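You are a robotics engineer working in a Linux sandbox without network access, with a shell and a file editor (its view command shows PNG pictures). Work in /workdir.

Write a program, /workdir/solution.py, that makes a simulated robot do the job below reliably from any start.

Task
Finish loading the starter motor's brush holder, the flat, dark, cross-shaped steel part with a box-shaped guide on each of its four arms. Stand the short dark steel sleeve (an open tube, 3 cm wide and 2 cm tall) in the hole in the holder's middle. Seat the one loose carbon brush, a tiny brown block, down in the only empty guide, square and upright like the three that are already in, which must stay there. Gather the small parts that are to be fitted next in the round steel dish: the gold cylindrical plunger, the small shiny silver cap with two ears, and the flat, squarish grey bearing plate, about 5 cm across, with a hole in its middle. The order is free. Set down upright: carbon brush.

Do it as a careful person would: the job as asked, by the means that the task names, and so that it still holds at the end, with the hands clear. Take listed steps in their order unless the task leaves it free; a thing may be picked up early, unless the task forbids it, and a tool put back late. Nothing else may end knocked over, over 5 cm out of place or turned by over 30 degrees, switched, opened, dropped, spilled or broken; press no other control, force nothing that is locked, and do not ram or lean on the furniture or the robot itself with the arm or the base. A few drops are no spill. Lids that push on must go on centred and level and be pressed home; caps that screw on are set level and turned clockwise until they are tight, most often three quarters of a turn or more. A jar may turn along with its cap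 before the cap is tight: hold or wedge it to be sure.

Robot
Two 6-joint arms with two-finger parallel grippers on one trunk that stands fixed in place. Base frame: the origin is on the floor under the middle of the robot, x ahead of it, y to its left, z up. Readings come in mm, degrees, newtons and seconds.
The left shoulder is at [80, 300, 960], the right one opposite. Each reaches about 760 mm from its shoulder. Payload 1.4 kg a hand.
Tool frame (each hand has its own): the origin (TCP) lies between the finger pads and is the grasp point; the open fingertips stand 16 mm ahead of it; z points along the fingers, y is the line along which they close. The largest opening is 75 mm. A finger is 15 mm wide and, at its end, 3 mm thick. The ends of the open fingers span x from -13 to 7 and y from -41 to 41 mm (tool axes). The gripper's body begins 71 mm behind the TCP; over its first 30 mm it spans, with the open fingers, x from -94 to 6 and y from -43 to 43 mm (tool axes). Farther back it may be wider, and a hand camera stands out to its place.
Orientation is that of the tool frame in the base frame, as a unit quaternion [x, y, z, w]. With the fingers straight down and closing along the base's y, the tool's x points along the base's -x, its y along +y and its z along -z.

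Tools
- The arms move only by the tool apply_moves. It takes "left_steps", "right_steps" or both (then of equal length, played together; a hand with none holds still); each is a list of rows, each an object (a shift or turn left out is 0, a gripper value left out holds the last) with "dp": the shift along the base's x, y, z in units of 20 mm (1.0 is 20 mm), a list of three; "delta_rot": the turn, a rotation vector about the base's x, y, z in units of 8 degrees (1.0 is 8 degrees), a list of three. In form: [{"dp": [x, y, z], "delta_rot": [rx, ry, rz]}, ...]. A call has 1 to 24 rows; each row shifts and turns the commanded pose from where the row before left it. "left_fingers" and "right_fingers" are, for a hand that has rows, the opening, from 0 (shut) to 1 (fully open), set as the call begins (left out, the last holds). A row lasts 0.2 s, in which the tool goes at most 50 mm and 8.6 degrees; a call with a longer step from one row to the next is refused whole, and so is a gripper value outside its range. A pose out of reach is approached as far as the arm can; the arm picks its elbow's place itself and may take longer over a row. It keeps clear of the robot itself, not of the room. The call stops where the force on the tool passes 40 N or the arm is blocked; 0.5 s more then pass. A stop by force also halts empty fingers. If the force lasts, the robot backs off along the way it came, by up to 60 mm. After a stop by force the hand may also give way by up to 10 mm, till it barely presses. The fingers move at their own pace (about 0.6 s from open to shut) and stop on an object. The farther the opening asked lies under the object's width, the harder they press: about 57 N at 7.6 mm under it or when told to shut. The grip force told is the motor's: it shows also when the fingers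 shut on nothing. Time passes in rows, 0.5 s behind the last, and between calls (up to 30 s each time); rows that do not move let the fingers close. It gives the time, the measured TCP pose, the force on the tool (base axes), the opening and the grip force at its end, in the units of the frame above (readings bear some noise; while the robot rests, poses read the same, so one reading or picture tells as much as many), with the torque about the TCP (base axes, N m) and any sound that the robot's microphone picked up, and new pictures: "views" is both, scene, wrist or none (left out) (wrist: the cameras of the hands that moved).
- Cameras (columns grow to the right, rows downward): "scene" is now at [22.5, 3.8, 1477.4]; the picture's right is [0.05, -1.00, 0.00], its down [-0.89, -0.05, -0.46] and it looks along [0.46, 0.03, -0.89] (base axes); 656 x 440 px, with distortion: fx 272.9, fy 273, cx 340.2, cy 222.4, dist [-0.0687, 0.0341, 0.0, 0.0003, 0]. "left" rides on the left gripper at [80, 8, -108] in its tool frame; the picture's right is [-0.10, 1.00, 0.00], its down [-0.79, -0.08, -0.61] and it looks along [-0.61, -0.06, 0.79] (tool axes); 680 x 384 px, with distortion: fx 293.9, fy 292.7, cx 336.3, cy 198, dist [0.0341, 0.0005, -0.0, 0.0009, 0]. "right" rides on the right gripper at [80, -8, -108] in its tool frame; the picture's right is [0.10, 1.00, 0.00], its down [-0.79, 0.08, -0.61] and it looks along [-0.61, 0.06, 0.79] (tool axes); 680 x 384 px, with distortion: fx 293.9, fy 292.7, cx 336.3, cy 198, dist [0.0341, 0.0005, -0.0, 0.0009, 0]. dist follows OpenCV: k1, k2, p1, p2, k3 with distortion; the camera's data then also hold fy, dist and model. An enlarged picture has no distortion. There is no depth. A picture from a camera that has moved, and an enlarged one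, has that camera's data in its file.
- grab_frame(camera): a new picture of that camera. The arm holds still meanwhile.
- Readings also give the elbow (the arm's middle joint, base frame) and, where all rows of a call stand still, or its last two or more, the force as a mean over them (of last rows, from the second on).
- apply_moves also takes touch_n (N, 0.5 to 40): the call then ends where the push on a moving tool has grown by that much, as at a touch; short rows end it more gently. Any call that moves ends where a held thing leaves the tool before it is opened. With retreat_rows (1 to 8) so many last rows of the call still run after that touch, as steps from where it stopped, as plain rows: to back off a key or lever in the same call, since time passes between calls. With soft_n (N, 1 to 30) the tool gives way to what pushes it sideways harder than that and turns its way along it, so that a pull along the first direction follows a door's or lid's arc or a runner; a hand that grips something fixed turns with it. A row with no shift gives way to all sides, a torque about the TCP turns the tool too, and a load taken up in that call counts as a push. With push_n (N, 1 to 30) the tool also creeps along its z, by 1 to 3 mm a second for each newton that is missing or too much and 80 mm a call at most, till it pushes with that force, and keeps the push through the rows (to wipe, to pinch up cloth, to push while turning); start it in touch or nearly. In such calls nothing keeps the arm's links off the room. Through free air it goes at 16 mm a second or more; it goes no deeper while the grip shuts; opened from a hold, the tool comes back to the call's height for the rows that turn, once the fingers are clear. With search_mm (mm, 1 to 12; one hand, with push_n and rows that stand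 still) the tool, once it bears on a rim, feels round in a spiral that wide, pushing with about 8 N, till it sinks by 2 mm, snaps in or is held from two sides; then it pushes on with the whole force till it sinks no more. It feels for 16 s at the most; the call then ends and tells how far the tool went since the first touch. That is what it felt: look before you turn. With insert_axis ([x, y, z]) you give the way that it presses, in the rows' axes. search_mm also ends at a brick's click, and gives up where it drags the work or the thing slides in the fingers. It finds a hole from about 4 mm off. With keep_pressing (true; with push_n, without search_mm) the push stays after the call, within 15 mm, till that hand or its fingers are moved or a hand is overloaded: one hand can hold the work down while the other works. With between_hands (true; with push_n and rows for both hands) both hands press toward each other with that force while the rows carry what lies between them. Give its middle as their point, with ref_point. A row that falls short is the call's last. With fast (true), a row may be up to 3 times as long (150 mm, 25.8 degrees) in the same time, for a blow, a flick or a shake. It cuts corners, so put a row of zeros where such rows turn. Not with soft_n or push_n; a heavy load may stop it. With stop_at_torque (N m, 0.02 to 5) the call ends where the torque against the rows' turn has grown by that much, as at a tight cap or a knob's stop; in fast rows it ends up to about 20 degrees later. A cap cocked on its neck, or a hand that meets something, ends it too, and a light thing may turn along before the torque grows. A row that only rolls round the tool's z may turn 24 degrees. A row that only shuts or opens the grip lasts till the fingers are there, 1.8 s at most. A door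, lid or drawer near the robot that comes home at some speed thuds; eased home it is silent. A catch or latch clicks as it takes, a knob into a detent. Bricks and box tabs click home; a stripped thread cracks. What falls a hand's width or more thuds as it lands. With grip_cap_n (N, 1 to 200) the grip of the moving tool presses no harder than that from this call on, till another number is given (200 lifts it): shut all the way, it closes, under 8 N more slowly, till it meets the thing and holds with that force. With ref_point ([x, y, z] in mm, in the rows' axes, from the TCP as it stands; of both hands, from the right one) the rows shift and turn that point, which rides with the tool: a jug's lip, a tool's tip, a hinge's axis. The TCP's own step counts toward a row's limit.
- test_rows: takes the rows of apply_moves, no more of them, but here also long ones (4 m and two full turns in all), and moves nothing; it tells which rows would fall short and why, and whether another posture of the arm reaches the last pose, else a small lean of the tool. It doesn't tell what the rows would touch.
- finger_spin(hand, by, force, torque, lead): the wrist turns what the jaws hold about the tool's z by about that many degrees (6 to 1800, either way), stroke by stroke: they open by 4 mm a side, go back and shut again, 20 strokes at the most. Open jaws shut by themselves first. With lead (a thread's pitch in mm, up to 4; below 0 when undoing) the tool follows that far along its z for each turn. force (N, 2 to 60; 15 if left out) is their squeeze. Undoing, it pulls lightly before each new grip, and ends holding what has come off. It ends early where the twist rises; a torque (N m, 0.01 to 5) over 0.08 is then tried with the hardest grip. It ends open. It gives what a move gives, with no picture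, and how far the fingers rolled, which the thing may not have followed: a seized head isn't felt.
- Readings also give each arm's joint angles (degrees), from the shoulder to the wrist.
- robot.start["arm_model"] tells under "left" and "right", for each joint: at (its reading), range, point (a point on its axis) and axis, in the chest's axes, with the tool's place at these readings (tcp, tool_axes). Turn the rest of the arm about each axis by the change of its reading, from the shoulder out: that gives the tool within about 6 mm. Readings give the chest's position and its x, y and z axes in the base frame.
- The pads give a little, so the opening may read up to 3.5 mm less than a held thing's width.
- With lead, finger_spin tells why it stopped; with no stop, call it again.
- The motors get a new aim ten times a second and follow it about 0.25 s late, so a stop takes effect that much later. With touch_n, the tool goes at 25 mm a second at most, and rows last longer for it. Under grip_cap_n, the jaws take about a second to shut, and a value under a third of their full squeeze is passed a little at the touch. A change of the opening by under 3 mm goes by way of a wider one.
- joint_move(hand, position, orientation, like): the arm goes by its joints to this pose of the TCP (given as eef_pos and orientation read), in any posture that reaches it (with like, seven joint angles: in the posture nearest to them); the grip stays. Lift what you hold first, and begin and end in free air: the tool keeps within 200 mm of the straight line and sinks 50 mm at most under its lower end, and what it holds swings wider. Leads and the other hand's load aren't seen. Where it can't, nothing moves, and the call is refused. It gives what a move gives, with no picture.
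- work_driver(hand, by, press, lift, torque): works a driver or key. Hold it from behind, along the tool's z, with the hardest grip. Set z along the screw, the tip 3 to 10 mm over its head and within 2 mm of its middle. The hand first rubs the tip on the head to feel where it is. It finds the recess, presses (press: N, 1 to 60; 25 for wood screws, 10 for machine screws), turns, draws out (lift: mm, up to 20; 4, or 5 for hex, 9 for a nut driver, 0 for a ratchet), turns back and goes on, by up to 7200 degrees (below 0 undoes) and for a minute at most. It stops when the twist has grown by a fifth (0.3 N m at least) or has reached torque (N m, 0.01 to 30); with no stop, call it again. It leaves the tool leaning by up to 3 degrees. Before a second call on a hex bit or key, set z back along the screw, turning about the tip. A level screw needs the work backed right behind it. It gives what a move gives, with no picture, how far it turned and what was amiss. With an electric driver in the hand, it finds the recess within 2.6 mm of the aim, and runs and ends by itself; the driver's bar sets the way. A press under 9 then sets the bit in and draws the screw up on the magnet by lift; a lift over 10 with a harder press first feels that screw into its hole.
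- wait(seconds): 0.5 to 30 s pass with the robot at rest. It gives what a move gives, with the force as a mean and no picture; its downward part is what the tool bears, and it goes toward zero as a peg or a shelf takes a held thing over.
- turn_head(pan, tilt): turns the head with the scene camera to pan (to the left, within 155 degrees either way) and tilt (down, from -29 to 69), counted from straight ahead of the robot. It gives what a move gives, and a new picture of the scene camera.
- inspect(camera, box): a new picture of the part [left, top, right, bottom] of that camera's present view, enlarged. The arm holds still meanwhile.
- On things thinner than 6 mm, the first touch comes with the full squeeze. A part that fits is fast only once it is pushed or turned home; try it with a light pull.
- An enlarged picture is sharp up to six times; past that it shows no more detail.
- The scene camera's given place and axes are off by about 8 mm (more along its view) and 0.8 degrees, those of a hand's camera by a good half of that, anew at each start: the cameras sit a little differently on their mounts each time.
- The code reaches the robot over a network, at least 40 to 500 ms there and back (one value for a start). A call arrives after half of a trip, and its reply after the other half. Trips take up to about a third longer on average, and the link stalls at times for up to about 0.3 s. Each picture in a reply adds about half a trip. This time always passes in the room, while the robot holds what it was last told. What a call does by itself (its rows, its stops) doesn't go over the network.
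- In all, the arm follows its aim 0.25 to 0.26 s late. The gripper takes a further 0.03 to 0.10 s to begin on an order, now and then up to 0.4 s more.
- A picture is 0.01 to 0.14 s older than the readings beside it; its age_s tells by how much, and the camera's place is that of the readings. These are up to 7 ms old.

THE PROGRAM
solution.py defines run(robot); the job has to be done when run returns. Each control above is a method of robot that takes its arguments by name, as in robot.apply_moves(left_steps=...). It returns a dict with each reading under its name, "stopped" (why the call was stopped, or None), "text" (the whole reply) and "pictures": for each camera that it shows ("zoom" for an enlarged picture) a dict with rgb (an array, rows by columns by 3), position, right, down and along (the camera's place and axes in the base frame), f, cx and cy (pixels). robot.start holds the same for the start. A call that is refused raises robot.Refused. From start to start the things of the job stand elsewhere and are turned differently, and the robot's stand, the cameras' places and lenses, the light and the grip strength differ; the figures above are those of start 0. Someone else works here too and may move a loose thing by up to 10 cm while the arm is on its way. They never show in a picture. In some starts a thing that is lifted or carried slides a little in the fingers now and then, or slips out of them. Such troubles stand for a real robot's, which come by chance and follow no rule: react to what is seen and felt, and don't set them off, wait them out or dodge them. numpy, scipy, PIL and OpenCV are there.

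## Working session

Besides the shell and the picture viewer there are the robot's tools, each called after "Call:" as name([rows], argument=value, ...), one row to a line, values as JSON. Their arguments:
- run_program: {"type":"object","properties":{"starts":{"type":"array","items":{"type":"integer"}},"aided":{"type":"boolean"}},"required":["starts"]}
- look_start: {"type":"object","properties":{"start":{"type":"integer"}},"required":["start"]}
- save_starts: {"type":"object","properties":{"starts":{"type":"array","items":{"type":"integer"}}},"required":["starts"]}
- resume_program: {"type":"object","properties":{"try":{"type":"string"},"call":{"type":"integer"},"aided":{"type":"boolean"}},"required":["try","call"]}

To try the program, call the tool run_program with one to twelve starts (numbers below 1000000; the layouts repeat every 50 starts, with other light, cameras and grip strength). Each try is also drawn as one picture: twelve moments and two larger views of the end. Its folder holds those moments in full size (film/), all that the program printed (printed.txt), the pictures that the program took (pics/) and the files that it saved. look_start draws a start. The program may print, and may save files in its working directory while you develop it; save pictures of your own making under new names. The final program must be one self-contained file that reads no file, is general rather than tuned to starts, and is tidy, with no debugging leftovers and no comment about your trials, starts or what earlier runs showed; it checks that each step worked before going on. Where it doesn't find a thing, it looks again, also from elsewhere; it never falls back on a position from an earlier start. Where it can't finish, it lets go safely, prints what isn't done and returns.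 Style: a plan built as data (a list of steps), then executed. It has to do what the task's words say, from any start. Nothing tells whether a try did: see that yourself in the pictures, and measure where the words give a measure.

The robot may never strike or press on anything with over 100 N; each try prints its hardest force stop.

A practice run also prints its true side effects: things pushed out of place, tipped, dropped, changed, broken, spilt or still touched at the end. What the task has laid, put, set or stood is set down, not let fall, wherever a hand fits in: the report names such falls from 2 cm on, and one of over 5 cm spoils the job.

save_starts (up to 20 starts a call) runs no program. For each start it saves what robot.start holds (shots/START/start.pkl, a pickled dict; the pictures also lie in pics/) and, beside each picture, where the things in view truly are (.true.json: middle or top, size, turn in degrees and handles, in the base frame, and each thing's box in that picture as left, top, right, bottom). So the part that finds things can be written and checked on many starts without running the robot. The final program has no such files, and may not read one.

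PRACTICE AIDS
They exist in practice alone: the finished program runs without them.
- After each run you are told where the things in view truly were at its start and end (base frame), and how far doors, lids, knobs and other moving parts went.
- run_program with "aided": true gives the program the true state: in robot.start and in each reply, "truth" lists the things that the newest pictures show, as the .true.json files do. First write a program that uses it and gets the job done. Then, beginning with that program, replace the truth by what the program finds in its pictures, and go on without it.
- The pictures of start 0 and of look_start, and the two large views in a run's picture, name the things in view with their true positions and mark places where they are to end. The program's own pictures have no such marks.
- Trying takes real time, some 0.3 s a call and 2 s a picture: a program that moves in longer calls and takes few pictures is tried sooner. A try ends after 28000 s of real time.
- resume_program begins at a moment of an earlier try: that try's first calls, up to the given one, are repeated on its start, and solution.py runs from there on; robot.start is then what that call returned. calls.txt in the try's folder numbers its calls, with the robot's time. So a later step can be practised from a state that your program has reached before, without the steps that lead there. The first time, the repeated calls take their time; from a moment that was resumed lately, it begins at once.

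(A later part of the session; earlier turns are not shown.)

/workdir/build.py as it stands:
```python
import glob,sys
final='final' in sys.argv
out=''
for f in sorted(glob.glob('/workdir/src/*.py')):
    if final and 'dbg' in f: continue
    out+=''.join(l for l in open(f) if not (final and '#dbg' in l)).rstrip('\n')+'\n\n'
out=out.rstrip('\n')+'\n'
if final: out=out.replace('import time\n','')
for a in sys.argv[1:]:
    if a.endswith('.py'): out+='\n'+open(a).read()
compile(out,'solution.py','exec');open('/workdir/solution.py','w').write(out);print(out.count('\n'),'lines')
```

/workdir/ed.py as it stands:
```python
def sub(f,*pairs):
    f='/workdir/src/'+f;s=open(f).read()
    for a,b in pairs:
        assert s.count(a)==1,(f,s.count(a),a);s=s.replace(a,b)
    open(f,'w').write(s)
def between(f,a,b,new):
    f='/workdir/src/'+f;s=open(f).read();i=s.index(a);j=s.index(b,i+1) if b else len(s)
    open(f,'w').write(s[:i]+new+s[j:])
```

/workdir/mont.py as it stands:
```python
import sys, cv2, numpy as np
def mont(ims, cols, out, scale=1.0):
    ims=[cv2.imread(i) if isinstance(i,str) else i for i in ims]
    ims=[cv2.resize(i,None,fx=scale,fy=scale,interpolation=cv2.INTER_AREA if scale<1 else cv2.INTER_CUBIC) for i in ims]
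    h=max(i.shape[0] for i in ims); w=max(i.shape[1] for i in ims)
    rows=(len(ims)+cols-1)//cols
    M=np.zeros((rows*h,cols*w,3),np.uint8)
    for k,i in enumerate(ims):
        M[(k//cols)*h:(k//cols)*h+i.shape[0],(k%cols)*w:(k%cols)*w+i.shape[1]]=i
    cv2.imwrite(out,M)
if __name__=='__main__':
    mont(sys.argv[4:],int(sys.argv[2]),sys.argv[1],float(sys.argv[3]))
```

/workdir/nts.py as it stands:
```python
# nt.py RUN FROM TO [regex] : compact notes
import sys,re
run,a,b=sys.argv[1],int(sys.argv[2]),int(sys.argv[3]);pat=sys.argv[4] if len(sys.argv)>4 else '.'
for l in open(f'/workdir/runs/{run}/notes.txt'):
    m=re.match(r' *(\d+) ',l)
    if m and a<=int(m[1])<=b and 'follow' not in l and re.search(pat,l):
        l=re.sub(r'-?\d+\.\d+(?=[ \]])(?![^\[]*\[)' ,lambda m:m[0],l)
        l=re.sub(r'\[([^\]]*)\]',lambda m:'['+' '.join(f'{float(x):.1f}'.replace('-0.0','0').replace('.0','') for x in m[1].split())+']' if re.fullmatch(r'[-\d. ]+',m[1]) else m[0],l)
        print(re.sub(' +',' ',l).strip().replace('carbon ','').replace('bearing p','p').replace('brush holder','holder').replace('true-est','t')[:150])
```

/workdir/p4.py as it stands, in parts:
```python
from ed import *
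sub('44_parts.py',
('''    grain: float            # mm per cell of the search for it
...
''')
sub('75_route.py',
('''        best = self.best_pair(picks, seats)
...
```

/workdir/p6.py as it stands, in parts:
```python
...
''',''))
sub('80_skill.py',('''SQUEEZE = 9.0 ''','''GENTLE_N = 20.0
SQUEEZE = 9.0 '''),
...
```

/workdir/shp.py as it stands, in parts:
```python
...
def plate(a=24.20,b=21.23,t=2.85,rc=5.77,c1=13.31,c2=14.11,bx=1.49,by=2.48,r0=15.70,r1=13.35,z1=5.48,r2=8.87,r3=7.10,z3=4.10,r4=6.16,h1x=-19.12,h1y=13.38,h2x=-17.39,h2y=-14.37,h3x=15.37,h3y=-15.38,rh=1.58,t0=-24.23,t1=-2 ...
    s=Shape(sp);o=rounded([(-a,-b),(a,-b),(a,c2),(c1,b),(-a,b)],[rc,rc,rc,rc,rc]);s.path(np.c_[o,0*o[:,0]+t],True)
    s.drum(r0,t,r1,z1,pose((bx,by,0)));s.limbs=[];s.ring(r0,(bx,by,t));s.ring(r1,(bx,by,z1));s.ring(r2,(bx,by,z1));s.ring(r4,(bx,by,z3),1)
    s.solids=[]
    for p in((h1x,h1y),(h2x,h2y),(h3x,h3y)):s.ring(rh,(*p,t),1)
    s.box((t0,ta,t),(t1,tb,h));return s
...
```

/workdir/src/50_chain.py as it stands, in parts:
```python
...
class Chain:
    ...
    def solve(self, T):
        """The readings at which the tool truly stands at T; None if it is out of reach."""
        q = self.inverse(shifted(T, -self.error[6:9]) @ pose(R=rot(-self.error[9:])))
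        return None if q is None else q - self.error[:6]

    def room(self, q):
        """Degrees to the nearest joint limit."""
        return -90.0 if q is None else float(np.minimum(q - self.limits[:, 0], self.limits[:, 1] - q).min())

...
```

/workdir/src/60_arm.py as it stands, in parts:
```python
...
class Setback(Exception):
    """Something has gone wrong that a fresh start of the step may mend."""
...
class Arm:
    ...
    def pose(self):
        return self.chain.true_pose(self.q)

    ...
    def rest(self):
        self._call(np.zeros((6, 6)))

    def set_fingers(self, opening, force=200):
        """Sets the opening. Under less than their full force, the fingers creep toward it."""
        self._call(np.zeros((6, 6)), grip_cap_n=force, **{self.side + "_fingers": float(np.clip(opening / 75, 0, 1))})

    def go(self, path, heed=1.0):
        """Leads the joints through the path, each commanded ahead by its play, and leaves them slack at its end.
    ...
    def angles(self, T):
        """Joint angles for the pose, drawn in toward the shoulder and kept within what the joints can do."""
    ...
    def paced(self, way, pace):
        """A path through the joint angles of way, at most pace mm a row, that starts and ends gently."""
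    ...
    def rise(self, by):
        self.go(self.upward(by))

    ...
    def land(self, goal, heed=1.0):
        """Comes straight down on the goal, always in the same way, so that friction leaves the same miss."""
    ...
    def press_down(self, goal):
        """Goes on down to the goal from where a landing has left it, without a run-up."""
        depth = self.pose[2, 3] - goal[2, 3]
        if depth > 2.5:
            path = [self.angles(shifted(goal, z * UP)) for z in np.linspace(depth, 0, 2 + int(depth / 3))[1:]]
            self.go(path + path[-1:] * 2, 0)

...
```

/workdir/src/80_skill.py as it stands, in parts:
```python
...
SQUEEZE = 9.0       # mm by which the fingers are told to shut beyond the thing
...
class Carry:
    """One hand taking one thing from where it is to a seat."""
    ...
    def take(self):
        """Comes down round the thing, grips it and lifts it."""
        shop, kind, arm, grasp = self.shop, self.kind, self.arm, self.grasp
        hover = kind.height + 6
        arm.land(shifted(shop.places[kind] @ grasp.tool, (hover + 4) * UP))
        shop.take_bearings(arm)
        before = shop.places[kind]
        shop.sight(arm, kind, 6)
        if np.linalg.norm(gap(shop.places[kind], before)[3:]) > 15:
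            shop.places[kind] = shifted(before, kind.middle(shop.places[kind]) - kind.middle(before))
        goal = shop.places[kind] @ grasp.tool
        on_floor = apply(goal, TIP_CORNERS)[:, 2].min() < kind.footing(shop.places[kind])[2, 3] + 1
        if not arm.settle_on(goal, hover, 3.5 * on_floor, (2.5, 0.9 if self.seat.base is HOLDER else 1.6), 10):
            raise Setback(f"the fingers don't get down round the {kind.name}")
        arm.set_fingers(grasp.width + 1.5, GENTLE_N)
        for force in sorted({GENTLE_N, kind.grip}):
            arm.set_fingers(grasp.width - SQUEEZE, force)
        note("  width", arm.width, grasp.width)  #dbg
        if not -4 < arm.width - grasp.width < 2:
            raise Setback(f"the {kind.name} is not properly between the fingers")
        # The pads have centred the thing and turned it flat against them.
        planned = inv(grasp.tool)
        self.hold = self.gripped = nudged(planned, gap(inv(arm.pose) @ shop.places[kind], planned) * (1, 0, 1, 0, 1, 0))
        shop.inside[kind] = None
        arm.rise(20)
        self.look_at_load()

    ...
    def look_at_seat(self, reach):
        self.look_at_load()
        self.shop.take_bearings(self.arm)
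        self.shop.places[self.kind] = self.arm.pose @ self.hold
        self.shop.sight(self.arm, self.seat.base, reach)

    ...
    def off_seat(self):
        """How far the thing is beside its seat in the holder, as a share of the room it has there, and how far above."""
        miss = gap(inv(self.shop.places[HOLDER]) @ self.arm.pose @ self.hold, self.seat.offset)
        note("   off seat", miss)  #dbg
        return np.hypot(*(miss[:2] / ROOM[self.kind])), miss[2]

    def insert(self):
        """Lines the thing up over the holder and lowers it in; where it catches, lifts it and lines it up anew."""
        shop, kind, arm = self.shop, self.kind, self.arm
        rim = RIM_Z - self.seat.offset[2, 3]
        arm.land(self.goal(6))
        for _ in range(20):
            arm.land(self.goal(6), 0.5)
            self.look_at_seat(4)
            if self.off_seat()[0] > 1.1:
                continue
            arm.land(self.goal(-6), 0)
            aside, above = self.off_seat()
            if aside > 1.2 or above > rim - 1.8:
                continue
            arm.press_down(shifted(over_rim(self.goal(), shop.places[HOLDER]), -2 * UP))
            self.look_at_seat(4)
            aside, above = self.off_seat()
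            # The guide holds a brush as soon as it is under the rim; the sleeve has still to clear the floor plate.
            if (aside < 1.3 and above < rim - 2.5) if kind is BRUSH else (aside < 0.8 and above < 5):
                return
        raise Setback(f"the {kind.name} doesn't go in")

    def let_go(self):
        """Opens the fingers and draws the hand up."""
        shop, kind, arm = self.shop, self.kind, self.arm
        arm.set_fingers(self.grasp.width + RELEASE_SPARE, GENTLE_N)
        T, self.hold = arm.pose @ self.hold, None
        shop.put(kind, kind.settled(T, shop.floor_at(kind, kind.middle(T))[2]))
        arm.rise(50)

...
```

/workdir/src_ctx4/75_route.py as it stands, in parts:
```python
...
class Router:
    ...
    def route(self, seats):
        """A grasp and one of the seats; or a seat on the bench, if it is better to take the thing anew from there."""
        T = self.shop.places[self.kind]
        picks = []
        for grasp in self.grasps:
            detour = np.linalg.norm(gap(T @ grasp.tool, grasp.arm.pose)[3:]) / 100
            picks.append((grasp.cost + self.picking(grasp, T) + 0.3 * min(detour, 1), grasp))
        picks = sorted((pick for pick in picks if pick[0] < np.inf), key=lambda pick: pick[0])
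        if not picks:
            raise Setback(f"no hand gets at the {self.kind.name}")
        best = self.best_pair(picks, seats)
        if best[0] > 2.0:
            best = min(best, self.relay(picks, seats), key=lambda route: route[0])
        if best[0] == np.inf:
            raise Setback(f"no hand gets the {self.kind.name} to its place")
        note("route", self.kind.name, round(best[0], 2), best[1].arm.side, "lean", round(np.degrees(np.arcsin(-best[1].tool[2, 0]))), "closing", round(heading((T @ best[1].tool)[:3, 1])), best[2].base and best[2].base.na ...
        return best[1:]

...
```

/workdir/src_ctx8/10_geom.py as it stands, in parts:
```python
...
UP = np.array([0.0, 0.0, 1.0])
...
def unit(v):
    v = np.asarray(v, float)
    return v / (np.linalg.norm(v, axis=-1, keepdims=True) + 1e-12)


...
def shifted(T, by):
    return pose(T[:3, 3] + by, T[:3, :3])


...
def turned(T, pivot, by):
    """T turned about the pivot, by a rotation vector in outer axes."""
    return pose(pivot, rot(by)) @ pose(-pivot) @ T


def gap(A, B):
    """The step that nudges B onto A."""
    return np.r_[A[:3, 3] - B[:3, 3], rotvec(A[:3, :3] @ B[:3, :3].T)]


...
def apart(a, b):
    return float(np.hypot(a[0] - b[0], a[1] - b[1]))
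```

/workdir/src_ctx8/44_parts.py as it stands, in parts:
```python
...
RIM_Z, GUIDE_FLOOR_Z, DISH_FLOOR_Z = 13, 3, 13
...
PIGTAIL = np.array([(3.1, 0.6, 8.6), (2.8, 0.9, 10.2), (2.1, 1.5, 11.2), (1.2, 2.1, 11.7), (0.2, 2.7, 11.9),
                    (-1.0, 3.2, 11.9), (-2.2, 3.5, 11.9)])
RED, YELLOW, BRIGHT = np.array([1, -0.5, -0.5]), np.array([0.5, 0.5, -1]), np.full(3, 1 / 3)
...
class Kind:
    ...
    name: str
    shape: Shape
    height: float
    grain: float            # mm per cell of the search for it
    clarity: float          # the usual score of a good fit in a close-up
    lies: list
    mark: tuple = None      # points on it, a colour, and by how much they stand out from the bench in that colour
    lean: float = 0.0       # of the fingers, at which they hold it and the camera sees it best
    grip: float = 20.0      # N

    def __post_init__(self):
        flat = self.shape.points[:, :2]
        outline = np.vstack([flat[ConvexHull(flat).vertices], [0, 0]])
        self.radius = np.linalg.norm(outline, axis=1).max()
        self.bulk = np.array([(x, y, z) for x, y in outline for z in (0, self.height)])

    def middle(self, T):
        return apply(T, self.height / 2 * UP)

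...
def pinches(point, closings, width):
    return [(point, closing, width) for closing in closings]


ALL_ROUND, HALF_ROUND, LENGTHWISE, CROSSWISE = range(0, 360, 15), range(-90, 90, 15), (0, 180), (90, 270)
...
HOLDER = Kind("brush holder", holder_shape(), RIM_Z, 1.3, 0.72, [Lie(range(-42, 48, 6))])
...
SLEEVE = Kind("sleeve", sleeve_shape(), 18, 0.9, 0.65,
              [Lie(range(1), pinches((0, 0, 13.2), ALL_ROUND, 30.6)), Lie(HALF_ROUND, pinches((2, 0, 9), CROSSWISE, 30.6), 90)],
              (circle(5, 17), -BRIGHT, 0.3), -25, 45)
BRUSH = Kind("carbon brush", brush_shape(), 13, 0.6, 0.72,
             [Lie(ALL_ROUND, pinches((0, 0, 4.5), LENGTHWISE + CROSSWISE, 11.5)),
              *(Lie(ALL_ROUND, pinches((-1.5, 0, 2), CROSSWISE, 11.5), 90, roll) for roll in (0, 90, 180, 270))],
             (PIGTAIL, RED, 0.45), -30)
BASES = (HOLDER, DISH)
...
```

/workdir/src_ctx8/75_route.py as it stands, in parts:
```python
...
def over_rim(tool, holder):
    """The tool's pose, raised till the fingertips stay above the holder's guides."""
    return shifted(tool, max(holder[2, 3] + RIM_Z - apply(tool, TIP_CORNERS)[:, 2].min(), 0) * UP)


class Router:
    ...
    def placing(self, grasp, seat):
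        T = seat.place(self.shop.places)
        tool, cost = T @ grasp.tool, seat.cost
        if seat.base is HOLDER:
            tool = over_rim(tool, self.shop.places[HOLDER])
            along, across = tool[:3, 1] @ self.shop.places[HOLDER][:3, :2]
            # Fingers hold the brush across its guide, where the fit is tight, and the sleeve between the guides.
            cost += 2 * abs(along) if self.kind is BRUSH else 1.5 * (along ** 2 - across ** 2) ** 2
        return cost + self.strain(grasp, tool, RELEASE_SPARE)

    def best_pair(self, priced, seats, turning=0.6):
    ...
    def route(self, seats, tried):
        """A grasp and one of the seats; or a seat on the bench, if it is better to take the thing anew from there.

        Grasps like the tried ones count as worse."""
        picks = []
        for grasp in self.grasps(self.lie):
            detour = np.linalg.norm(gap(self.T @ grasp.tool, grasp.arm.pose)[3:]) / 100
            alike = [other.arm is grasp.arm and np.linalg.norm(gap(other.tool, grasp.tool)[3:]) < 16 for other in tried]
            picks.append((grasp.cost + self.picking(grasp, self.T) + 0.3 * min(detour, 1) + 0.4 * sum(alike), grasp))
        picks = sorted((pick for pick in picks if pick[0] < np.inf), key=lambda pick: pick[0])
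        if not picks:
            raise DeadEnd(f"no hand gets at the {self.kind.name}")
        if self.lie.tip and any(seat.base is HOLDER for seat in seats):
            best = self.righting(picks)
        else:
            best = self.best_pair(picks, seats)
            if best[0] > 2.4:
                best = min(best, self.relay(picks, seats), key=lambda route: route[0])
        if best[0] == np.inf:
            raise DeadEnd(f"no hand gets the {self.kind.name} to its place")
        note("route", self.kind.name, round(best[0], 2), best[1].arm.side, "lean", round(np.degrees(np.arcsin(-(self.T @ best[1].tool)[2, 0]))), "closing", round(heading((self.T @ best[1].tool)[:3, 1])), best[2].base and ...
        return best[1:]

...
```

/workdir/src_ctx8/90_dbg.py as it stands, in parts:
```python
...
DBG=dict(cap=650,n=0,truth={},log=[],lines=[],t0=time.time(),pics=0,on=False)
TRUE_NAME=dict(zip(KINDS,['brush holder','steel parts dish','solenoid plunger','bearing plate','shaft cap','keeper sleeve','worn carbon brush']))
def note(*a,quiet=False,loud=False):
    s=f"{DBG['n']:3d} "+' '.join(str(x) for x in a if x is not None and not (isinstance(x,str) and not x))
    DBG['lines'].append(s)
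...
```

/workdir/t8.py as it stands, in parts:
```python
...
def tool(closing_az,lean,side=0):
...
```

```bash
cd /workdir && cat > p7.py <<'E'
from ed import *
between('80_skill.py','    def insert(self):','    def let_go','''    def insert(self):
        """Lines the thing up over the holder and lowers it in; where it catches, lifts it and lines it up anew."""
        shop, kind, arm = self.shop, self.kind, self.arm
        rim, stood = RIM_Z - self.seat.offset[2, 3], shop.places[HOLDER][:3, 3]
        lead = unit((arm.chain.points[0] - stood) * (1, 1, 0))      # against the last stretch's drift, which is outward
        arm.land(self.goal(6))
        for _ in range(20):
            if apart(shop.places[HOLDER][:3, 3], stood) > 9:
                break
            arm.land(self.goal(6), 0.5)
            self.look_at_seat(4)
            if self.off_seat()[0] > 1.1:
                continue
            arm.land(self.goal(-6), 0)
            aside, above = self.off_seat()
            if aside > 1.2 or above > rim - 1.8:
                continue
            goal = over_rim(self.goal(), shop.places[HOLDER])
            arm.press_down(shifted(goal, lead - 2 * UP))
            lead = lead - 0.5 * gap(arm.pose, goal)[:3] * (1, 1, 0)
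            self.look_at_seat(4)
            aside, above = self.off_seat()
            # The guide holds a brush as soon as it is under the rim; the sleeve has still to pass the floor plate.
            if aside < 1.3 and above < (rim - 2.5 if kind is BRUSH else 5 if aside < 0.7 else 1.7):
                return
        raise Setback(f"the {kind.name} doesn't go in")

''')
sub('80_skill.py',('(2.5, 0.9 if self.seat.base is HOLDER else 1.6), 10)','(2.5, kind.leeway), 14)'))
sub('44_parts.py',('''    grip: float = 20.0      # N
''','''    grip: float = 20.0      # N
    leeway: float = 1.6     # mm by which the fingertips may miss their height on it
'''),('-25, 45)','-25, 45, 0.9)'),('(PIGTAIL, RED, 0.45), -30)','(PIGTAIL, RED, 0.45), -30, leeway=0.7)'),('pinches((0, 0, 4.5), LENGTHWISE + CROSSWISE','pinches((0, 0, 4.2), LENGTHWISE + CROSSWISE'))
sub('75_route.py',('if best[0] > 2.4:','if best[0] > 2.0:'),
('''** 2) ** 2
        return cost + self.strain''','''** 2) ** 2
            cost += max(-tool[2, 0], 0)     # a hand that leans away from its camera sees the holder badly
        return cost + self.strain'''))
E
python p7.py && python build.py && python fake.py 6 27 16 9 && cat e11.py
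```

```text
1963 lines
6 plate:l20/0.6 cap:l46/1.5 plung:l30/0.9 brush:r-10/0.7 sleev:l42/1.7> sleev:r-30/0.5 | 88c j3>52 5s True
27 plate:l30/1.2 cap:r49/2.9> cap:l42/1.2 plung:l30/1.3 brush:r30/2.3> brush:r-35/1.0 sleev:l46/2.1> sleev:r-35/0.8 | 124c j3>42 9s True
16 plate:l20/0.4 cap:r37/1.0 plung:l20/0.5 brush:r20/1.9 sleev:r-30/0.4 | 75c j3>57 2s True
9 plate:l37/3.3 cap:r42/1.2 plung:l37/0.9 brush:r-30/0.4 sleev:r-35/1.1 | 77c j3>27 4s True
# drop tests: every part is let slip once at a random moment of its carry; then looked at
def _run(robot):
    import random
    robot=Recorder(robot);shop=Workshop(robot);rnd=random.Random(int(abs(robot.start['left_eef_pos'][0]*977+robot.start['right_eef_pos'][1]*131)))
    for step in PLAN:
        c=Carry(shop,step.kind)
        try:
            shop.make_sure_of(step.base,step.kind);c.reach_for(step.seats,[]);c.take();arm=c.arm
            call=arm._call;cut=rnd.uniform(.1,1)
            def slip(steps,**o):
                k=max(1,int(len(steps)*cut))
                if len(steps)<8: return call(steps,**o)
                call(steps[:k]);z=DBG['truth'][TRUE_NAME[step.kind]]['centre'];DBG['from']=z
                call(list(steps[k:k+2])+[np.zeros(6)]*4,**{arm.side+'_fingers':(c.grasp.width+1.0)/75});arm.aim=arm.q
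                raise Setback('slip')
            arm._call=slip
            try: c.bring()
            except Setback as e: pass
            del arm._call
            c.withdraw();arm.rest()
            t=DBG['truth'][TRUE_NAME[step.kind]]
            shop.look_down_on(shop.floor_at(step.kind,t['centre']));a=[a for a in shop.arms if np.linalg.norm(gap(a.pose,a.home))>40][0]
            t=DBG['truth'][TRUE_NAME[step.kind]];v=a.close_up(np.array(t['centre']),2*step.kind.radius+25);show(v,'drop '+step.kind.name,(Shape(1),np.eye(4)))
            b=shop.base_at(step.kind,t['centre'])
            note(step.kind.name,'from z',DBG['from'][2],'moved',round(apart(DBG['from'],t['centre'])),'z',t['centre'][2],'tilt',t.get('tilt'),b and b.name,loud=True)
            shop.places[step.kind]=on_bench(*t['centre'][:2],t.get('yaw',0));shop.missing.pop(step.kind,None)
        except Setback as e:
            note('SETBACK',step.kind.name,e,loud=True);c.give_up()
    shop.survey()
```

```bash
cd /workdir && cat > e14.py <<'E'
# recovery tests: each part is let slip once in its carry; in TIP runs brush and sleeve are laid on their sides
import random
_bring=Carry.bring;DONE=set();DBG['cap']=800
def bring(c):
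    S=c.shop.robot.start;rnd=random.Random(int(abs(S['left_eef_pos'][0]*977+S['right_eef_pos'][1]*131))+len(DONE));arm=c.arm
    tip=int(abs(S['left_eef_pos'][0]*10))%2
    if c.kind in DONE or (tip and c.kind not in (BRUSH,SLEEVE)): return _bring(c)
    DONE.add(c.kind)
    if tip:
        T=arm.pose@c.hold;lean=np.degrees(np.arcsin(-arm.pose[2,0]))
        opts=[turned(arm.pose,T[:3,3],s*a*arm.pose[:3,1]) for a in (85,75,65) for s in (1,-1)]
        opts=[o for o in opts if arm.chain.room(arm.chain.solve(o))>2 and abs(o[2,0])<.85 and o[2,2]<0]
        if opts:
            arm.rise(40);arm.go(arm.paced([arm.q,arm.angles(shifted(opts[0],40*UP)),arm.angles(shifted(opts[0],3*UP))],15))
        arm.set_fingers(c.grasp.width+3,20)
    else:
        call=arm._call;cut=rnd.uniform(.1,1)
        def slip(steps,**o):
            k=max(1,int(len(steps)*cut))
            if len(steps)<8: return call(steps,**o)
            call(steps[:k]);call(list(steps[k:k+2])+[np.zeros(6)]*4,**{arm.side+'_fingers':(c.grasp.width+1.0)/75});arm.aim=arm.q
            raise Setback('slip')
        arm._call=slip
        try:_bring(c)
        except Setback: pass
        del arm._call
    arm.rest();arm.set_fingers(c.grasp.width-SQUEEZE);t=DBG['truth'][TRUE_NAME[c.kind]]
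    note('SABOTAGE',c.kind.name,t['centre'],'tilt',t.get('tilt'))
    raise Setback('*')
Carry.bring=bring
_print=print
def print(*a):
    if not DBG['on'] or 'one' in a[0] and ': the' not in a[0] or 'calls' in a[0] or 'CRASH' in a[0] or 'CUT' in a[0]: _print(*a)
E
python build.py e14.py
```

```text
1997 lines
```

Call:
run_program(starts=[70,71,72,73,74,75,76], aided=true)

```text
start 70: the program ran to its end; ended at 740 s after 356 calls; force stops 0; side effects: none; picture: runs/025_start70/film.png
truly, at the start (base frame, mm): keeper sleeve middle [416.0, -39.0, 809.0], turned -93.0 degrees; bore of the brush holder top [520.0, -100.0, 800.0], turned -90.0 degrees; worn carbon brush middle [545.0, -189.0, 807.0], turned 86.0 degrees; right brush guide top [520.0, -126.0, 803.0], turned -90.0 degrees; solenoid plunger middle [361.0, 182.0, 809.0], turned -72.0 degrees; dish top [570.0, 100.0, 814.0], turned -90.0 degrees; shaft cap middle [611.0, -155.0, 807.0], turned 22.0 degrees; bearing plate middle [441.0, 250.0, 804.0], turned 91.0 degrees; steel parts dish middle [570.0, 100.0, 821.0], turned -90.0 degrees; carbon brush middle [495.0, -100.0, 810.0], turned -90.0 degrees; brush holder middle [520.0, -100.0, 806.0], turned -90.0 degrees; carbon brush middle [546.0, -100.0, 810.0], turned -90.0 degrees; carbon brush middle [520.0, -74.0, 810.0], turned -90.0 degrees; scrap of emery cloth middle [712.0, -165.0, 806.0], its own corners [[696.0, -122.0, 805.0], [692.0, -207.0, 807.0], [729.0, -208.0, 806.0], [732.0, -124.0, 807.0]], 94% lying open; starter armature middle [791.0, -60.0, 834.0], turned -131.0 degrees
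truly, at the end (base frame, mm): keeper sleeve middle [520.0, -98.0, 815.0], turned -110.0 degrees; bore of the brush holder top [520.0, -100.0, 800.0], turned -90.0 degrees; worn carbon brush middle [522.0, -126.0, 810.0], turned -90.0 degrees; right brush guide top [520.0, -126.0, 803.0], turned -90.0 degrees; solenoid plunger middle [573.0, 143.0, 824.0], turned -10.0 degrees; dish top [570.0, 100.0, 814.0], turned -90.0 degrees; shaft cap middle [592.0, 85.0, 821.0], turned -10.0 degrees; bearing plate middle [542.0, 94.0, 818.0], turned -1.0 degrees; steel parts dish middle [570.0, 100.0, 821.0], turned -90.0 degrees
truly, parts that move: tester switch turns from -18 (shut) to 18 (open) degrees: -17.9 at the start, -17.9 to -17.9 on the way, -17.9 at the end; spring coil slides from 0 (shut) to 5 (open) mm: 0 at the start, 0 to 0 on the way, 0 at the end; centre plate turns from 0 (shut) to 360 (open) degrees: 0 at the start, 0 to 0 on the way, 0 at the end
Not done: stand the sleeve in the holder's middle
356 calls 356 pics 174 wall 573 cpu 132

start 71: the program ran to its end; ended at 611 s after 278 calls; force stops 0; side effects: none; picture: runs/025_start71/film.png
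truly, at the start (base frame, mm): keeper sleeve middle [398.0, -52.0, 809.0], turned 153.0 degrees; bore of the brush holder top [520.0, -50.0, 800.0], turned -90.0 degrees; worn carbon brush middle [377.0, -218.0, 807.0], turned 74.0 degrees; right brush guide top [520.0, -76.0, 803.0], turned -90.0 degrees; solenoid plunger middle [370.0, 277.0, 809.0], turned -52.0 degrees; dish top [600.0, 250.0, 814.0], turned 85.0 degrees; shaft cap middle [623.0, -26.0, 807.0], turned 69.0 degrees; bearing plate middle [557.0, 390.0, 804.0], turned -110.0 degrees; steel parts dish middle [600.0, 250.0, 821.0], turned 85.0 degrees; carbon brush middle [495.0, -50.0, 810.0], turned -90.0 degrees; brush holder middle [520.0, -50.0, 806.0], turned -90.0 degrees; carbon brush middle [546.0, -50.0, 810.0], turned -90.0 degrees; carbon brush middle [520.0, -24.0, 810.0], turned -90.0 degrees; scrap of emery cloth middle [712.0, -115.0, 806.0], its own corners [[696.0, -72.0, 805.0], [692.0, -157.0, 807.0], [729.0, -158.0, 806.0], [732.0, -74.0, 807.0]], 94% lying open
truly, at the end (base frame, mm): keeper sleeve middle [521.0, -51.0, 809.0], turned 175.0 degrees; bore of the brush holder top [521.0, -51.0, 800.0], turned -90.0 degrees; worn carbon brush middle [522.0, -77.0, 810.0], turned 95.0 degrees; right brush guide top [521.0, -77.0, 803.0], turned -90.0 degrees; solenoid plunger middle [606.0, 278.0, 823.0], turned -24.0 degrees; dish top [600.0, 250.0, 814.0], turned 85.0 degrees; shaft cap middle [618.0, 234.0, 821.0], turned 68.0 degrees; bearing plate middle [574.0, 234.0, 818.0], turned -64.0 degrees; steel parts dish middle [600.0, 250.0, 821.0], turned 85.0 degrees
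truly, parts that move: tester switch turns from -18 (shut) to 18 (open) degrees: -17.9 at the start, -17.9 to -17.9 on the way, -17.9 at the end; growler switch turns from -18 (shut) to 18 (open) degrees: -17.9 at the start, -17.9 to -17.9 on the way, -17.9 at the end; centre plate turns from 0 (shut) to 360 (open) degrees: 0 at the start, 0 to 0 on the way, 0 at the end; drive pinion slides from 0 (shut) to 15 (open) mm: -0 at the start, -0 to -0 on the way, -0 at the end; shift fork turns from 0 (shut) to 22 (open) degrees: -0 at the start, -0 to -0 on the way, -0 at the end; spring coil slides from 0 (shut) to 5 (open) mm: 0 at the start, 0 to 0 on the way, 0 at the end
All steps are done.
278 calls 278 pics 130 wall 486 cpu 85

start 72: the program ran to its end; ended at 870 s after 349 calls; force stops 0; side effects: none; picture: runs/025_start72/film.png
truly, at the start (base frame, mm): keeper sleeve middle [366.0, -11.0, 809.0], turned 106.0 degrees; bore of the brush holder top [470.0, -50.0, 800.0], turned -90.0 degrees; worn carbon brush middle [450.0, -145.0, 807.0], turned 142.0 degrees; right brush guide top [470.0, -76.0, 803.0], turned -90.0 degrees; solenoid plunger middle [424.0, 301.0, 809.0], turned -106.0 degrees; dish top [387.0, 160.0, 814.0], turned 76.0 degrees; shaft cap middle [547.0, 6.0, 807.0], turned 124.0 degrees; bearing plate middle [436.0, 398.0, 804.0], turned -127.0 degrees; steel parts dish middle [387.0, 160.0, 821.0], turned 76.0 degrees; carbon brush middle [445.0, -50.0, 810.0], turned -90.0 degrees; brush holder middle [470.0, -50.0, 806.0], turned -90.0 degrees; carbon brush middle [496.0, -50.0, 810.0], turned -90.0 degrees; carbon brush middle [470.0, -24.0, 810.0], turned -90.0 degrees; scrap of emery cloth middle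 [662.0, -115.0, 806.0], its own corners [[646.0, -72.0, 805.0], [642.0, -157.0, 807.0], [679.0, -158.0, 806.0], [682.0, -74.0, 807.0]], 94% lying open; green screwdriver middle [755.0, -256.0, 814.0], turned -156.0 degrees; starter armature middle [741.0, -10.0, 834.0], turned -131.0 degrees
truly, at the end (base frame, mm): keeper sleeve middle [470.0, -51.0, 809.0], turned 91.0 degrees; bore of the brush holder top [470.0, -50.0, 800.0], turned -90.0 degrees; worn carbon brush middle [470.0, -76.0, 810.0], turned 90.0 degrees; right brush guide top [470.0, -76.0, 803.0], turned -90.0 degrees; solenoid plunger middle [401.0, 188.0, 824.0], turned -42.0 degrees; dish top [387.0, 160.0, 814.0], turned 76.0 degrees; shaft cap middle [408.0, 135.0, 821.0], turned 128.0 degrees; bearing plate middle [364.0, 150.0, 818.0], turned -122.0 degrees; steel parts dish middle [387.0, 160.0, 821.0], turned 76.0 degrees
truly, parts that move: tester switch turns from -18 (shut) to 18 (open) degrees: -17.9 at the start, -17.9 to -17.9 on the way, -17.9 at the end; spring coil slides from 0 (shut) to 5 (open) mm: 0 at the start, 0 to 0 on the way, 0 at the end; centre plate turns from 0 (shut) to 360 (open) degrees: 0 at the start, 0 to 0 on the way, 0 at the end; growler switch turns from -18 (shut) to 18 (open) degrees: -17.9 at the start, -17.9 to -17.9 on the way, -17.9 at the end
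All steps are done.
349 calls 349 pics 166 wall 652 cpu 162

start 73: the program ran to its end; ended at 588 s after 282 calls; force stops 0; side effects: none; picture: runs/025_start73/film.png
truly, at the start (base frame, mm): keeper sleeve middle [470.0, -61.0, 809.0], turned 30.0 degrees; bore of the brush holder top [570.0, -50.0, 800.0], turned -90.0 degrees; worn carbon brush middle [600.0, -192.0, 807.0], turned 13.0 degrees; right brush guide top [570.0, -76.0, 803.0], turned -90.0 degrees; solenoid plunger middle [498.0, 67.0, 809.0], turned 71.0 degrees; dish top [620.0, 150.0, 814.0], turned -90.0 degrees; shaft cap middle [568.0, 28.0, 807.0], turned 142.0 degrees; steel parts dish middle [620.0, 150.0, 821.0], turned -90.0 degrees; carbon brush middle [545.0, -50.0, 810.0], turned -90.0 degrees; brush holder middle [570.0, -50.0, 806.0], turned -90.0 degrees; carbon brush middle [596.0, -50.0, 810.0], turned -90.0 degrees; carbon brush middle [570.0, -24.0, 810.0], turned -90.0 degrees; scrap of emery cloth middle [762.0, -115.0, 806.0], its own corners [[746.0, -72.0, 805.0], [742.0, -157.0, 807.0], [779.0, -158.0, 806.0], [782.0, -74.0, 807.0]], 94% lying open
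truly, at the end (base frame, mm): keeper sleeve middle [570.0, -49.0, 809.0], turned 28.0 degrees; bore of the brush holder top [569.0, -50.0, 800.0], turned -90.0 degrees; worn carbon brush middle [568.0, -76.0, 810.0], turned 90.0 degrees; right brush guide top [569.0, -76.0, 803.0], turned -90.0 degrees; solenoid plunger middle [629.0, 182.0, 823.0], turned 165.0 degrees; dish top [620.0, 150.0, 814.0], turned -90.0 degrees; shaft cap middle [642.0, 129.0, 821.0], turned 135.0 degrees; bearing plate middle [593.0, 138.0, 818.0], turned -74.0 degrees; steel parts dish middle [620.0, 150.0, 821.0], turned -90.0 degrees
truly, parts that move: tester switch turns from -18 (shut) to 18 (open) degrees: -17.9 at the start, -17.9 to -17.9 on the way, -17.9 at the end; growler switch turns from -18 (shut) to 18 (open) degrees: -17.9 at the start, -17.9 to -17.9 on the way, -17.9 at the end; centre plate turns from 0 (shut) to 360 (open) degrees: 0 at the start, 0 to 0 on the way, 0 at the end; spring coil slides from 0 (shut) to 5 (open) mm: 0 at the start, 0 to 0 on the way, 0 at the end
All steps are done.
282 calls 282 pics 136 wall 484 cpu 92

start 74: the program ran to its end; ended at 958 s after 412 calls; force stops 0; side effects: none; picture: runs/025_start74/film.png
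truly, at the start (base frame, mm): keeper sleeve middle [424.0, 7.0, 809.0], turned 129.0 degrees; bore of the brush holder top [520.0, -50.0, 800.0], turned -90.0 degrees; worn carbon brush middle [575.0, -234.0, 807.0], turned -163.0 degrees; right brush guide top [520.0, -76.0, 803.0], turned -90.0 degrees; solenoid plunger middle [404.0, 112.0, 809.0], turned 151.0 degrees; dish top [547.0, 172.0, 814.0], turned 14.0 degrees; shaft cap middle [607.0, 40.0, 807.0], turned 166.0 degrees; bearing plate middle [441.0, 300.0, 804.0], turned -12.0 degrees; steel parts dish middle [547.0, 172.0, 821.0], turned 14.0 degrees; carbon brush middle [495.0, -50.0, 810.0], turned -90.0 degrees; brush holder middle [520.0, -50.0, 806.0], turned -90.0 degrees; carbon brush middle [546.0, -50.0, 810.0], turned -90.0 degrees; carbon brush middle [520.0, -24.0, 810.0], turned -90.0 degrees; scrap of emery cloth middle [712.0, -115.0, 806.0], its own corners [[696.0, -72.0, 805.0], [692.0, -157.0, 807.0], [729.0, -158.0, 806.0], [732.0, -74.0, 807.0]], 94% lying open
truly, at the end (base frame, mm): keeper sleeve middle [521.0, -51.0, 809.0], turned 99.0 degrees; bore of the brush holder top [520.0, -50.0, 800.0], turned -90.0 degrees; worn carbon brush middle [521.0, -76.0, 810.0], turned -90.0 degrees; right brush guide top [521.0, -76.0, 803.0], turned -90.0 degrees; solenoid plunger middle [547.0, 302.0, 823.0], turned 157.0 degrees; dish top [545.0, 272.0, 814.0], turned 15.0 degrees; shaft cap middle [569.0, 254.0, 821.0], turned 167.0 degrees; bearing plate middle [519.0, 257.0, 818.0], turned 37.0 degrees; steel parts dish middle [545.0, 272.0, 821.0], turned 15.0 degrees
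truly, parts that move: tester switch turns from -18 (shut) to 18 (open) degrees: -17.9 at the start, -17.9 to -17.9 on the way, -17.9 at the end; centre plate turns from 0 (shut) to 360 (open) degrees: 0 at the start, 0 to 0 on the way, 0 at the end; drive pinion slides from 0 (shut) to 15 (open) mm: -0 at the start, -0 to -0 on the way, -0 at the end; spring coil slides from 0 (shut) to 5 (open) mm: 0 at the start, 0 to 0 on the way, 0 at the end; shift fork turns from 0 (shut) to 22 (open) degrees: -0 at the start, -0 to -0 on the way, -0 at the end
All steps are done.
412 calls 412 pics 195 wall 691 cpu 142

start 75: the program ran to its end; ended at 691 s after 328 calls; force stops 0; side effects: none; picture: runs/025_start75/film.png
truly, at the start (base frame, mm): keeper sleeve middle [395.0, -127.0, 809.0], turned -48.0 degrees; bore of the brush holder top [470.0, -100.0, 800.0], turned -90.0 degrees; worn carbon brush middle [450.0, -306.0, 807.0], turned 41.0 degrees; right brush guide top [470.0, -126.0, 803.0], turned -90.0 degrees; solenoid plunger middle [370.0, 87.0, 809.0], turned 134.0 degrees; dish top [520.0, 100.0, 814.0], turned -90.0 degrees; shaft cap middle [548.0, -124.0, 807.0], turned 151.0 degrees; bearing plate middle [325.0, 249.0, 804.0], turned -62.0 degrees; steel parts dish middle [520.0, 100.0, 821.0], turned -90.0 degrees; carbon brush middle [445.0, -100.0, 810.0], turned -90.0 degrees; carbon brush middle [470.0, -74.0, 810.0], turned -90.0 degrees; brush holder middle [470.0, -100.0, 806.0], turned -90.0 degrees; carbon brush middle [496.0, -100.0, 810.0], turned -90.0 degrees
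truly, at the end (base frame, mm): keeper sleeve middle [469.0, -100.0, 815.0], turned -51.0 degrees; bore of the brush holder top [470.0, -100.0, 800.0], turned -90.0 degrees; worn carbon brush middle [470.0, -126.0, 810.0], turned 90.0 degrees; right brush guide top [470.0, -126.0, 803.0], turned -90.0 degrees; solenoid plunger middle [535.0, 133.0, 823.0], turned 158.0 degrees; dish top [520.0, 100.0, 814.0], turned -90.0 degrees; shaft cap middle [539.0, 76.0, 821.0], turned 128.0 degrees; bearing plate middle [492.0, 95.0, 818.0], turned -43.0 degrees; steel parts dish middle [520.0, 100.0, 821.0], turned -90.0 degrees; tester switch middle [668.0, 532.0, 824.0], turned to -17.9 degrees (shut -18.0, open 18.0)
truly, parts that move: tester switch turns from -18 (shut) to 18 (open) degrees: -17.9 at the start, -17.9 to -17.9 on the way, -17.9 at the end; centre plate turns from 0 (shut) to 360 (open) degrees: 0 at the start, 0 to 0 on the way, 0 at the end; spring coil slides from 0 (shut) to 5 (open) mm: 0 at the start, 0 to 0 on the way, 0 at the end
Not done: stand the sleeve in the holder's middle
328 calls 328 pics 167 wall 524 cpu 92

start 76: the program ran to its end; ended at 754 s after 349 calls; force stops 0; side effects: carbon brush tipped; picture: runs/025_start76/film.png
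truly, at the start (base frame, mm): keeper sleeve middle [431.0, -91.0, 809.0], turned 102.0 degrees; bore of the brush holder top [520.0, -100.0, 800.0], turned -90.0 degrees; worn carbon brush middle [366.0, -284.0, 807.0], turned 96.0 degrees; right brush guide top [520.0, -126.0, 803.0], turned -90.0 degrees; solenoid plunger middle [433.0, 240.0, 809.0], turned -144.0 degrees; dish top [534.0, 93.0, 814.0], turned -176.0 degrees; shaft cap middle [561.0, -172.0, 807.0], turned -72.0 degrees; bearing plate middle [430.0, 340.0, 804.0], turned 135.0 degrees; steel parts dish middle [534.0, 93.0, 821.0], turned -176.0 degrees; carbon brush middle [495.0, -100.0, 810.0], turned -90.0 degrees; brush holder middle [520.0, -100.0, 806.0], turned -90.0 degrees; carbon brush middle [520.0, -74.0, 810.0], turned -90.0 degrees; carbon brush middle [546.0, -100.0, 810.0], turned -90.0 degrees
truly, at the end (base frame, mm): keeper sleeve middle [498.0, -90.0, 817.0], turned 100.0 degrees; bore of the brush holder top [520.0, -100.0, 800.0], turned -90.0 degrees; worn carbon brush middle [522.0, -128.0, 811.0], turned 89.0 degrees; right brush guide top [520.0, -126.0, 803.0], turned -90.0 degrees; solenoid plunger middle [530.0, 135.0, 824.0], turned -170.0 degrees; dish top [534.0, 93.0, 814.0], turned -176.0 degrees; shaft cap middle [553.0, 69.0, 821.0], turned -34.0 degrees; bearing plate middle [505.0, 86.0, 818.0], turned 175.0 degrees; steel parts dish middle [534.0, 93.0, 821.0], turned -176.0 degrees
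truly, parts that move: tester switch turns from -18 (shut) to 18 (open) degrees: -17.9 at the start, -17.9 to -17.9 on the way, -17.9 at the end; centre plate turns from 0 (shut) to 360 (open) degrees: 0 at the start, 0 to 0 on the way, 0 at the end; spring coil slides from 0 (shut) to 5 (open) mm: 0 at the start, 0 to 0 on the way, 0 at the end; shift fork turns from 0 (shut) to 22 (open) degrees: -0 at the start, -0 to -0 on the way, -0 at the end; drive pinion slides from 0 (shut) to 15 (open) mm: -0 at the start, -0 to -0 on the way, -0 at the end
Not done: seat the carbon brush in the empty guide; stand the sleeve in the holder's middle
349 calls 349 pics 180 wall 583 cpu 150
```

```bash
cd /workdir; for s in 70 71 72 73 74 75 76; do echo == $s; python nts.py 025_start$s 0 999 "SABOT|SETBACK" | grep -v '\*$' | sed 's/SETBACK.*\(dish\|guide\|middle\) the/!/; s/SABOTAGE/S/' | cut -c1-90 | uniq -f1; done
```

```text
== 70
40 S plate [446.0, 244.0, 804.0] tilt 0
102 S cap [604.0, -70.0, 807.0] tilt 0
156 S plunger [573.0, 143.0, 824.0] tilt 52
191 SETBACK seat the brush in the empty guide stopped in row 2 (right hand): the held thin
221 S brush [494.0, -190.0, 807.0] tilt 0
287 S sleeve [520.0, -98.0, 815.0] tilt 29
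306 SETBACK stand the sleeve in the holder's middle no hand gets the sleeve to its place
== 71
118 S brush [381.0, -219.0, 807.0] tilt 0
185 S sleeve [412.0, -60.0, 815.0] tilt 90
== 72
38 S plate [437.0, 397.0, 804.0] tilt 0
99 S cap [533.0, 19.0, 807.0] tilt 0
153 S plunger [401.0, 188.0, 824.0] tilt 2
202 S brush [454.0, -121.0, 806.0] tilt 90
292 S sleeve [420.0, -28.0, 809.0] tilt 0
== 73
110 ! brush is not where it should be
139 S brush [515.0, -217.0, 807.0] tilt 0
225 S sleeve [486.0, -42.0, 809.0] tilt 0
== 74
38 S plate [444.0, 301.0, 804.0] tilt 0
89 S cap [599.0, 87.0, 807.0] tilt 0
143 S plunger [455.0, 182.0, 810.0] tilt 0
204 S brush [530.0, -235.0, 806.0] tilt 90
260 ! brush is not properly between the fingers
326 S sleeve [518.0, -47.0, 815.0] tilt 29
== 75
36 S plate [332.0, 245.0, 804.0] tilt 0
98 S cap [549.0, -124.0, 807.0] tilt 0
154 S plunger [369.0, 87.0, 810.0] tilt 0
206 S brush [478.0, -159.0, 807.0] tilt 0
279 S sleeve [469.0, -100.0, 815.0] tilt 28
303 SETBACK stand the sleeve in the holder's middle no hand gets at the sleeve
== 76
37 S plate [446.0, 295.0, 804.0] tilt 0
98 S cap [561.0, -164.0, 807.0] tilt 0
154 S plunger [530.0, 135.0, 824.0] tilt 4
195 S brush [522.0, -128.0, 811.0] tilt 66
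220 SETBACK seat the brush in the empty guide no hand gets at the brush
248 S sleeve [498.0, -90.0, 817.0] tilt 26
267 SETBACK stand the sleeve in the holder's middle no hand gets the sleeve to its place
283 SETBACK seat the brush in the empty guide no hand gets at the brush
299 SETBACK stand the sleeve in the holder's middle no hand gets the sleeve to its place
315 SETBACK seat the brush in the empty guide no hand gets at the brush
331 SETBACK stand the sleeve in the holder's middle no hand gets the sleeve to its place
```

```bash
cd /workdir && python nts.py 025_start70 287 310 "search|sight|route|SETB|test sl"; python nts.py 025_start75 279 304 "search|sight|route|SETB|test sl";python nts.py 025_start76 195 268 "search|sight (sl|car)|SETB|test (sl|car)"; python nts.py 025_start74 326 360 "search|sight|route|SETB|test sl"; python mont.py v/a.jpg 2 0.7 $(ls runs/025_start70/o30[0-6]_sleeve.jpg | tail -1) $(ls runs/025_start75/o30[0-3]_sleeve.jpg | tail -1) $(ls runs/025_start76/o2[12][0-9]_carbon_brush.jpg | tail -1) $(ls runs/025_start76/o26[0-7]_sleeve.jpg | tail -1)
```

```text
287 SETBACK stand the sleeve in the holder's middle *
305 search sleeve [392 597.5 800] 0 0.11 [345.3 559.4 815.4] LIE1 | t [174.7 -657.4 -17.4 -109]
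305 search sleeve [392 597.5 800] 24 0.51 [343.3 630.7 820.6] LIE1 | t [176.7 -728.7 -22.6 35.2]
306 sight sleeve 0.66 218 [-0.9 6 -0.1 -0.1 -2.8 -0.3] LIE1 | t [177.6 -734.6 -22.6 30.6]
306 SETBACK stand the sleeve in the holder's middle no hand gets the sleeve to its place
279 SETBACK stand the sleeve in the holder's middle *
296 search sleeve [455 -89.4 800] 0 0.33 [458.7 -90.2 799.9] | t [10.3 -9.8 -2.9 -51]
296 search sleeve [455 -89.4 800] 24 0.36 [450.6 -92.6 805] | t [18.4 -7.4 -8 -48.4]
297 sight sleeve 0.34 269 [0.4 -0.5 0 -0.1 -0.1 0] | t [9.9 -9.3 -2.8 -51]
302 search sleeve [503.1 110.3 813] 0 0.61 [489.9 121.5 828.4] LIE1 | t [-20.9 -221.5 -31.4 -98.5]
302 search sleeve [503.1 110.3 813] 24 0.29 [509.9 149.7 826.9] LIE1 | t [-41 -249.7 -29.9 -72.6]
303 sight sleeve 0.57 221 [2.7 -2.5 -0.1 0.4 -0.3 0.1] LIE1 | t [-23.6 -219 -31.3 -98.4]
303 SETBACK stand the sleeve in the holder's middle no hand gets at the sleeve
195 SETBACK seat the brush in the empty guide *
213 search brush [396.5 596.5 800] 0 0.11 [352.3 557.4 805.5] LIE2 | t [169.7 -685.4 -2.5 179.2]
213 search brush [396.5 596.5 800] 24 0.18 [342.2 619.7 808.6] LIE1 | t [179.8 -747.7 -5.7 -130]
219 search brush [514.1 -135.6 803] 0 0.5 [508.5 -136.7 808.6] LIE2 | t [13.5 8.7 -5.6 0.7]
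219 search brush [514.1 -135.6 803] 24 0.55 [508.1 -135.1 811.4] LIE1 | t [13.9 7.1 -8.4 3.8]
220 sight brush 0.53 55 [0.1 -0.4 -0.4 -0.1 0.1 1.5] LIE2 | t [13.3 9.2 -5.2 -0.8]
220 test brush [28.2 -6 8.2 0 -127.5 -126.8]
220 SETBACK seat the brush in the empty guide no hand gets at the brush
234 sight sleeve 0.63 254 [-0.6 0 0.5 0 0 0] | t [4.7 8.6 -0.5 102]
237 sight sleeve 0.66 252 [0 0 0.1 0 0.1 0.1] | t [4.7 8.6 -0.6 101.9]
248 SETBACK stand the sleeve in the holder's middle *
266 search sleeve [396.5 596.5 800] 0 0.09 [347.8 541.7 815.4] LIE1 | t [150.2 -631.7 -15.4 98.9]
266 search sleeve [396.5 596.5 800] 24 0.51 [346 628.8 820.7] LIE1 | t [152 -718.8 -20.7 -113.6]
267 sight sleeve 0.67 218 [-0.8 6.5 0 -0.1 -3 -0.1] LIE1 | t [152.8 -725.3 -20.8 -118.4]
267 SETBACK stand the sleeve in the holder's middle no hand gets the sleeve to its place
326 SETBACK stand the sleeve in the holder's middle *
343 search sleeve [613 343.5 800] 0 0.21 [558.7 371 815.2] LIE1 | t [-40.7 -418 -17.2 -158.2]
343 search sleeve [613 343.5 800] 24 0.28 [600.4 346.9 814] LIE1 | t [-82.3 -393.9 -16 78.2]
349 search sleeve [523.6 -43.2 800] 0 0.35 [522.9 -44.6 800] | t [-4.9 -2.4 -2 125.5]
349 search sleeve [523.6 -43.2 800] 24 0.64 [515.7 -37.7 807] | t [2.3 -9.3 -9 123]
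350 sight sleeve 0.77 289 [0 0.1 0.6 0.3 0.2 0] | t [2.3 -9.4 -9.6 123]
350 test sleeve [-6.1 -4.9 7.6 -4.5 31.6 72]
350 route sleeve 2.25 right lean -6 closing -122 holder [0 0 0] 60
355 sight sleeve 0.69 262 [-0.3 0 -0.1 0 0 -0.5] | t [2.6 -9.5 -9.5 123.5]
358 sight sleeve 0.72 260 [-0.1 0 0.1 0 0 0] | t [2.7 -9.4 -9.6 123.5]
```

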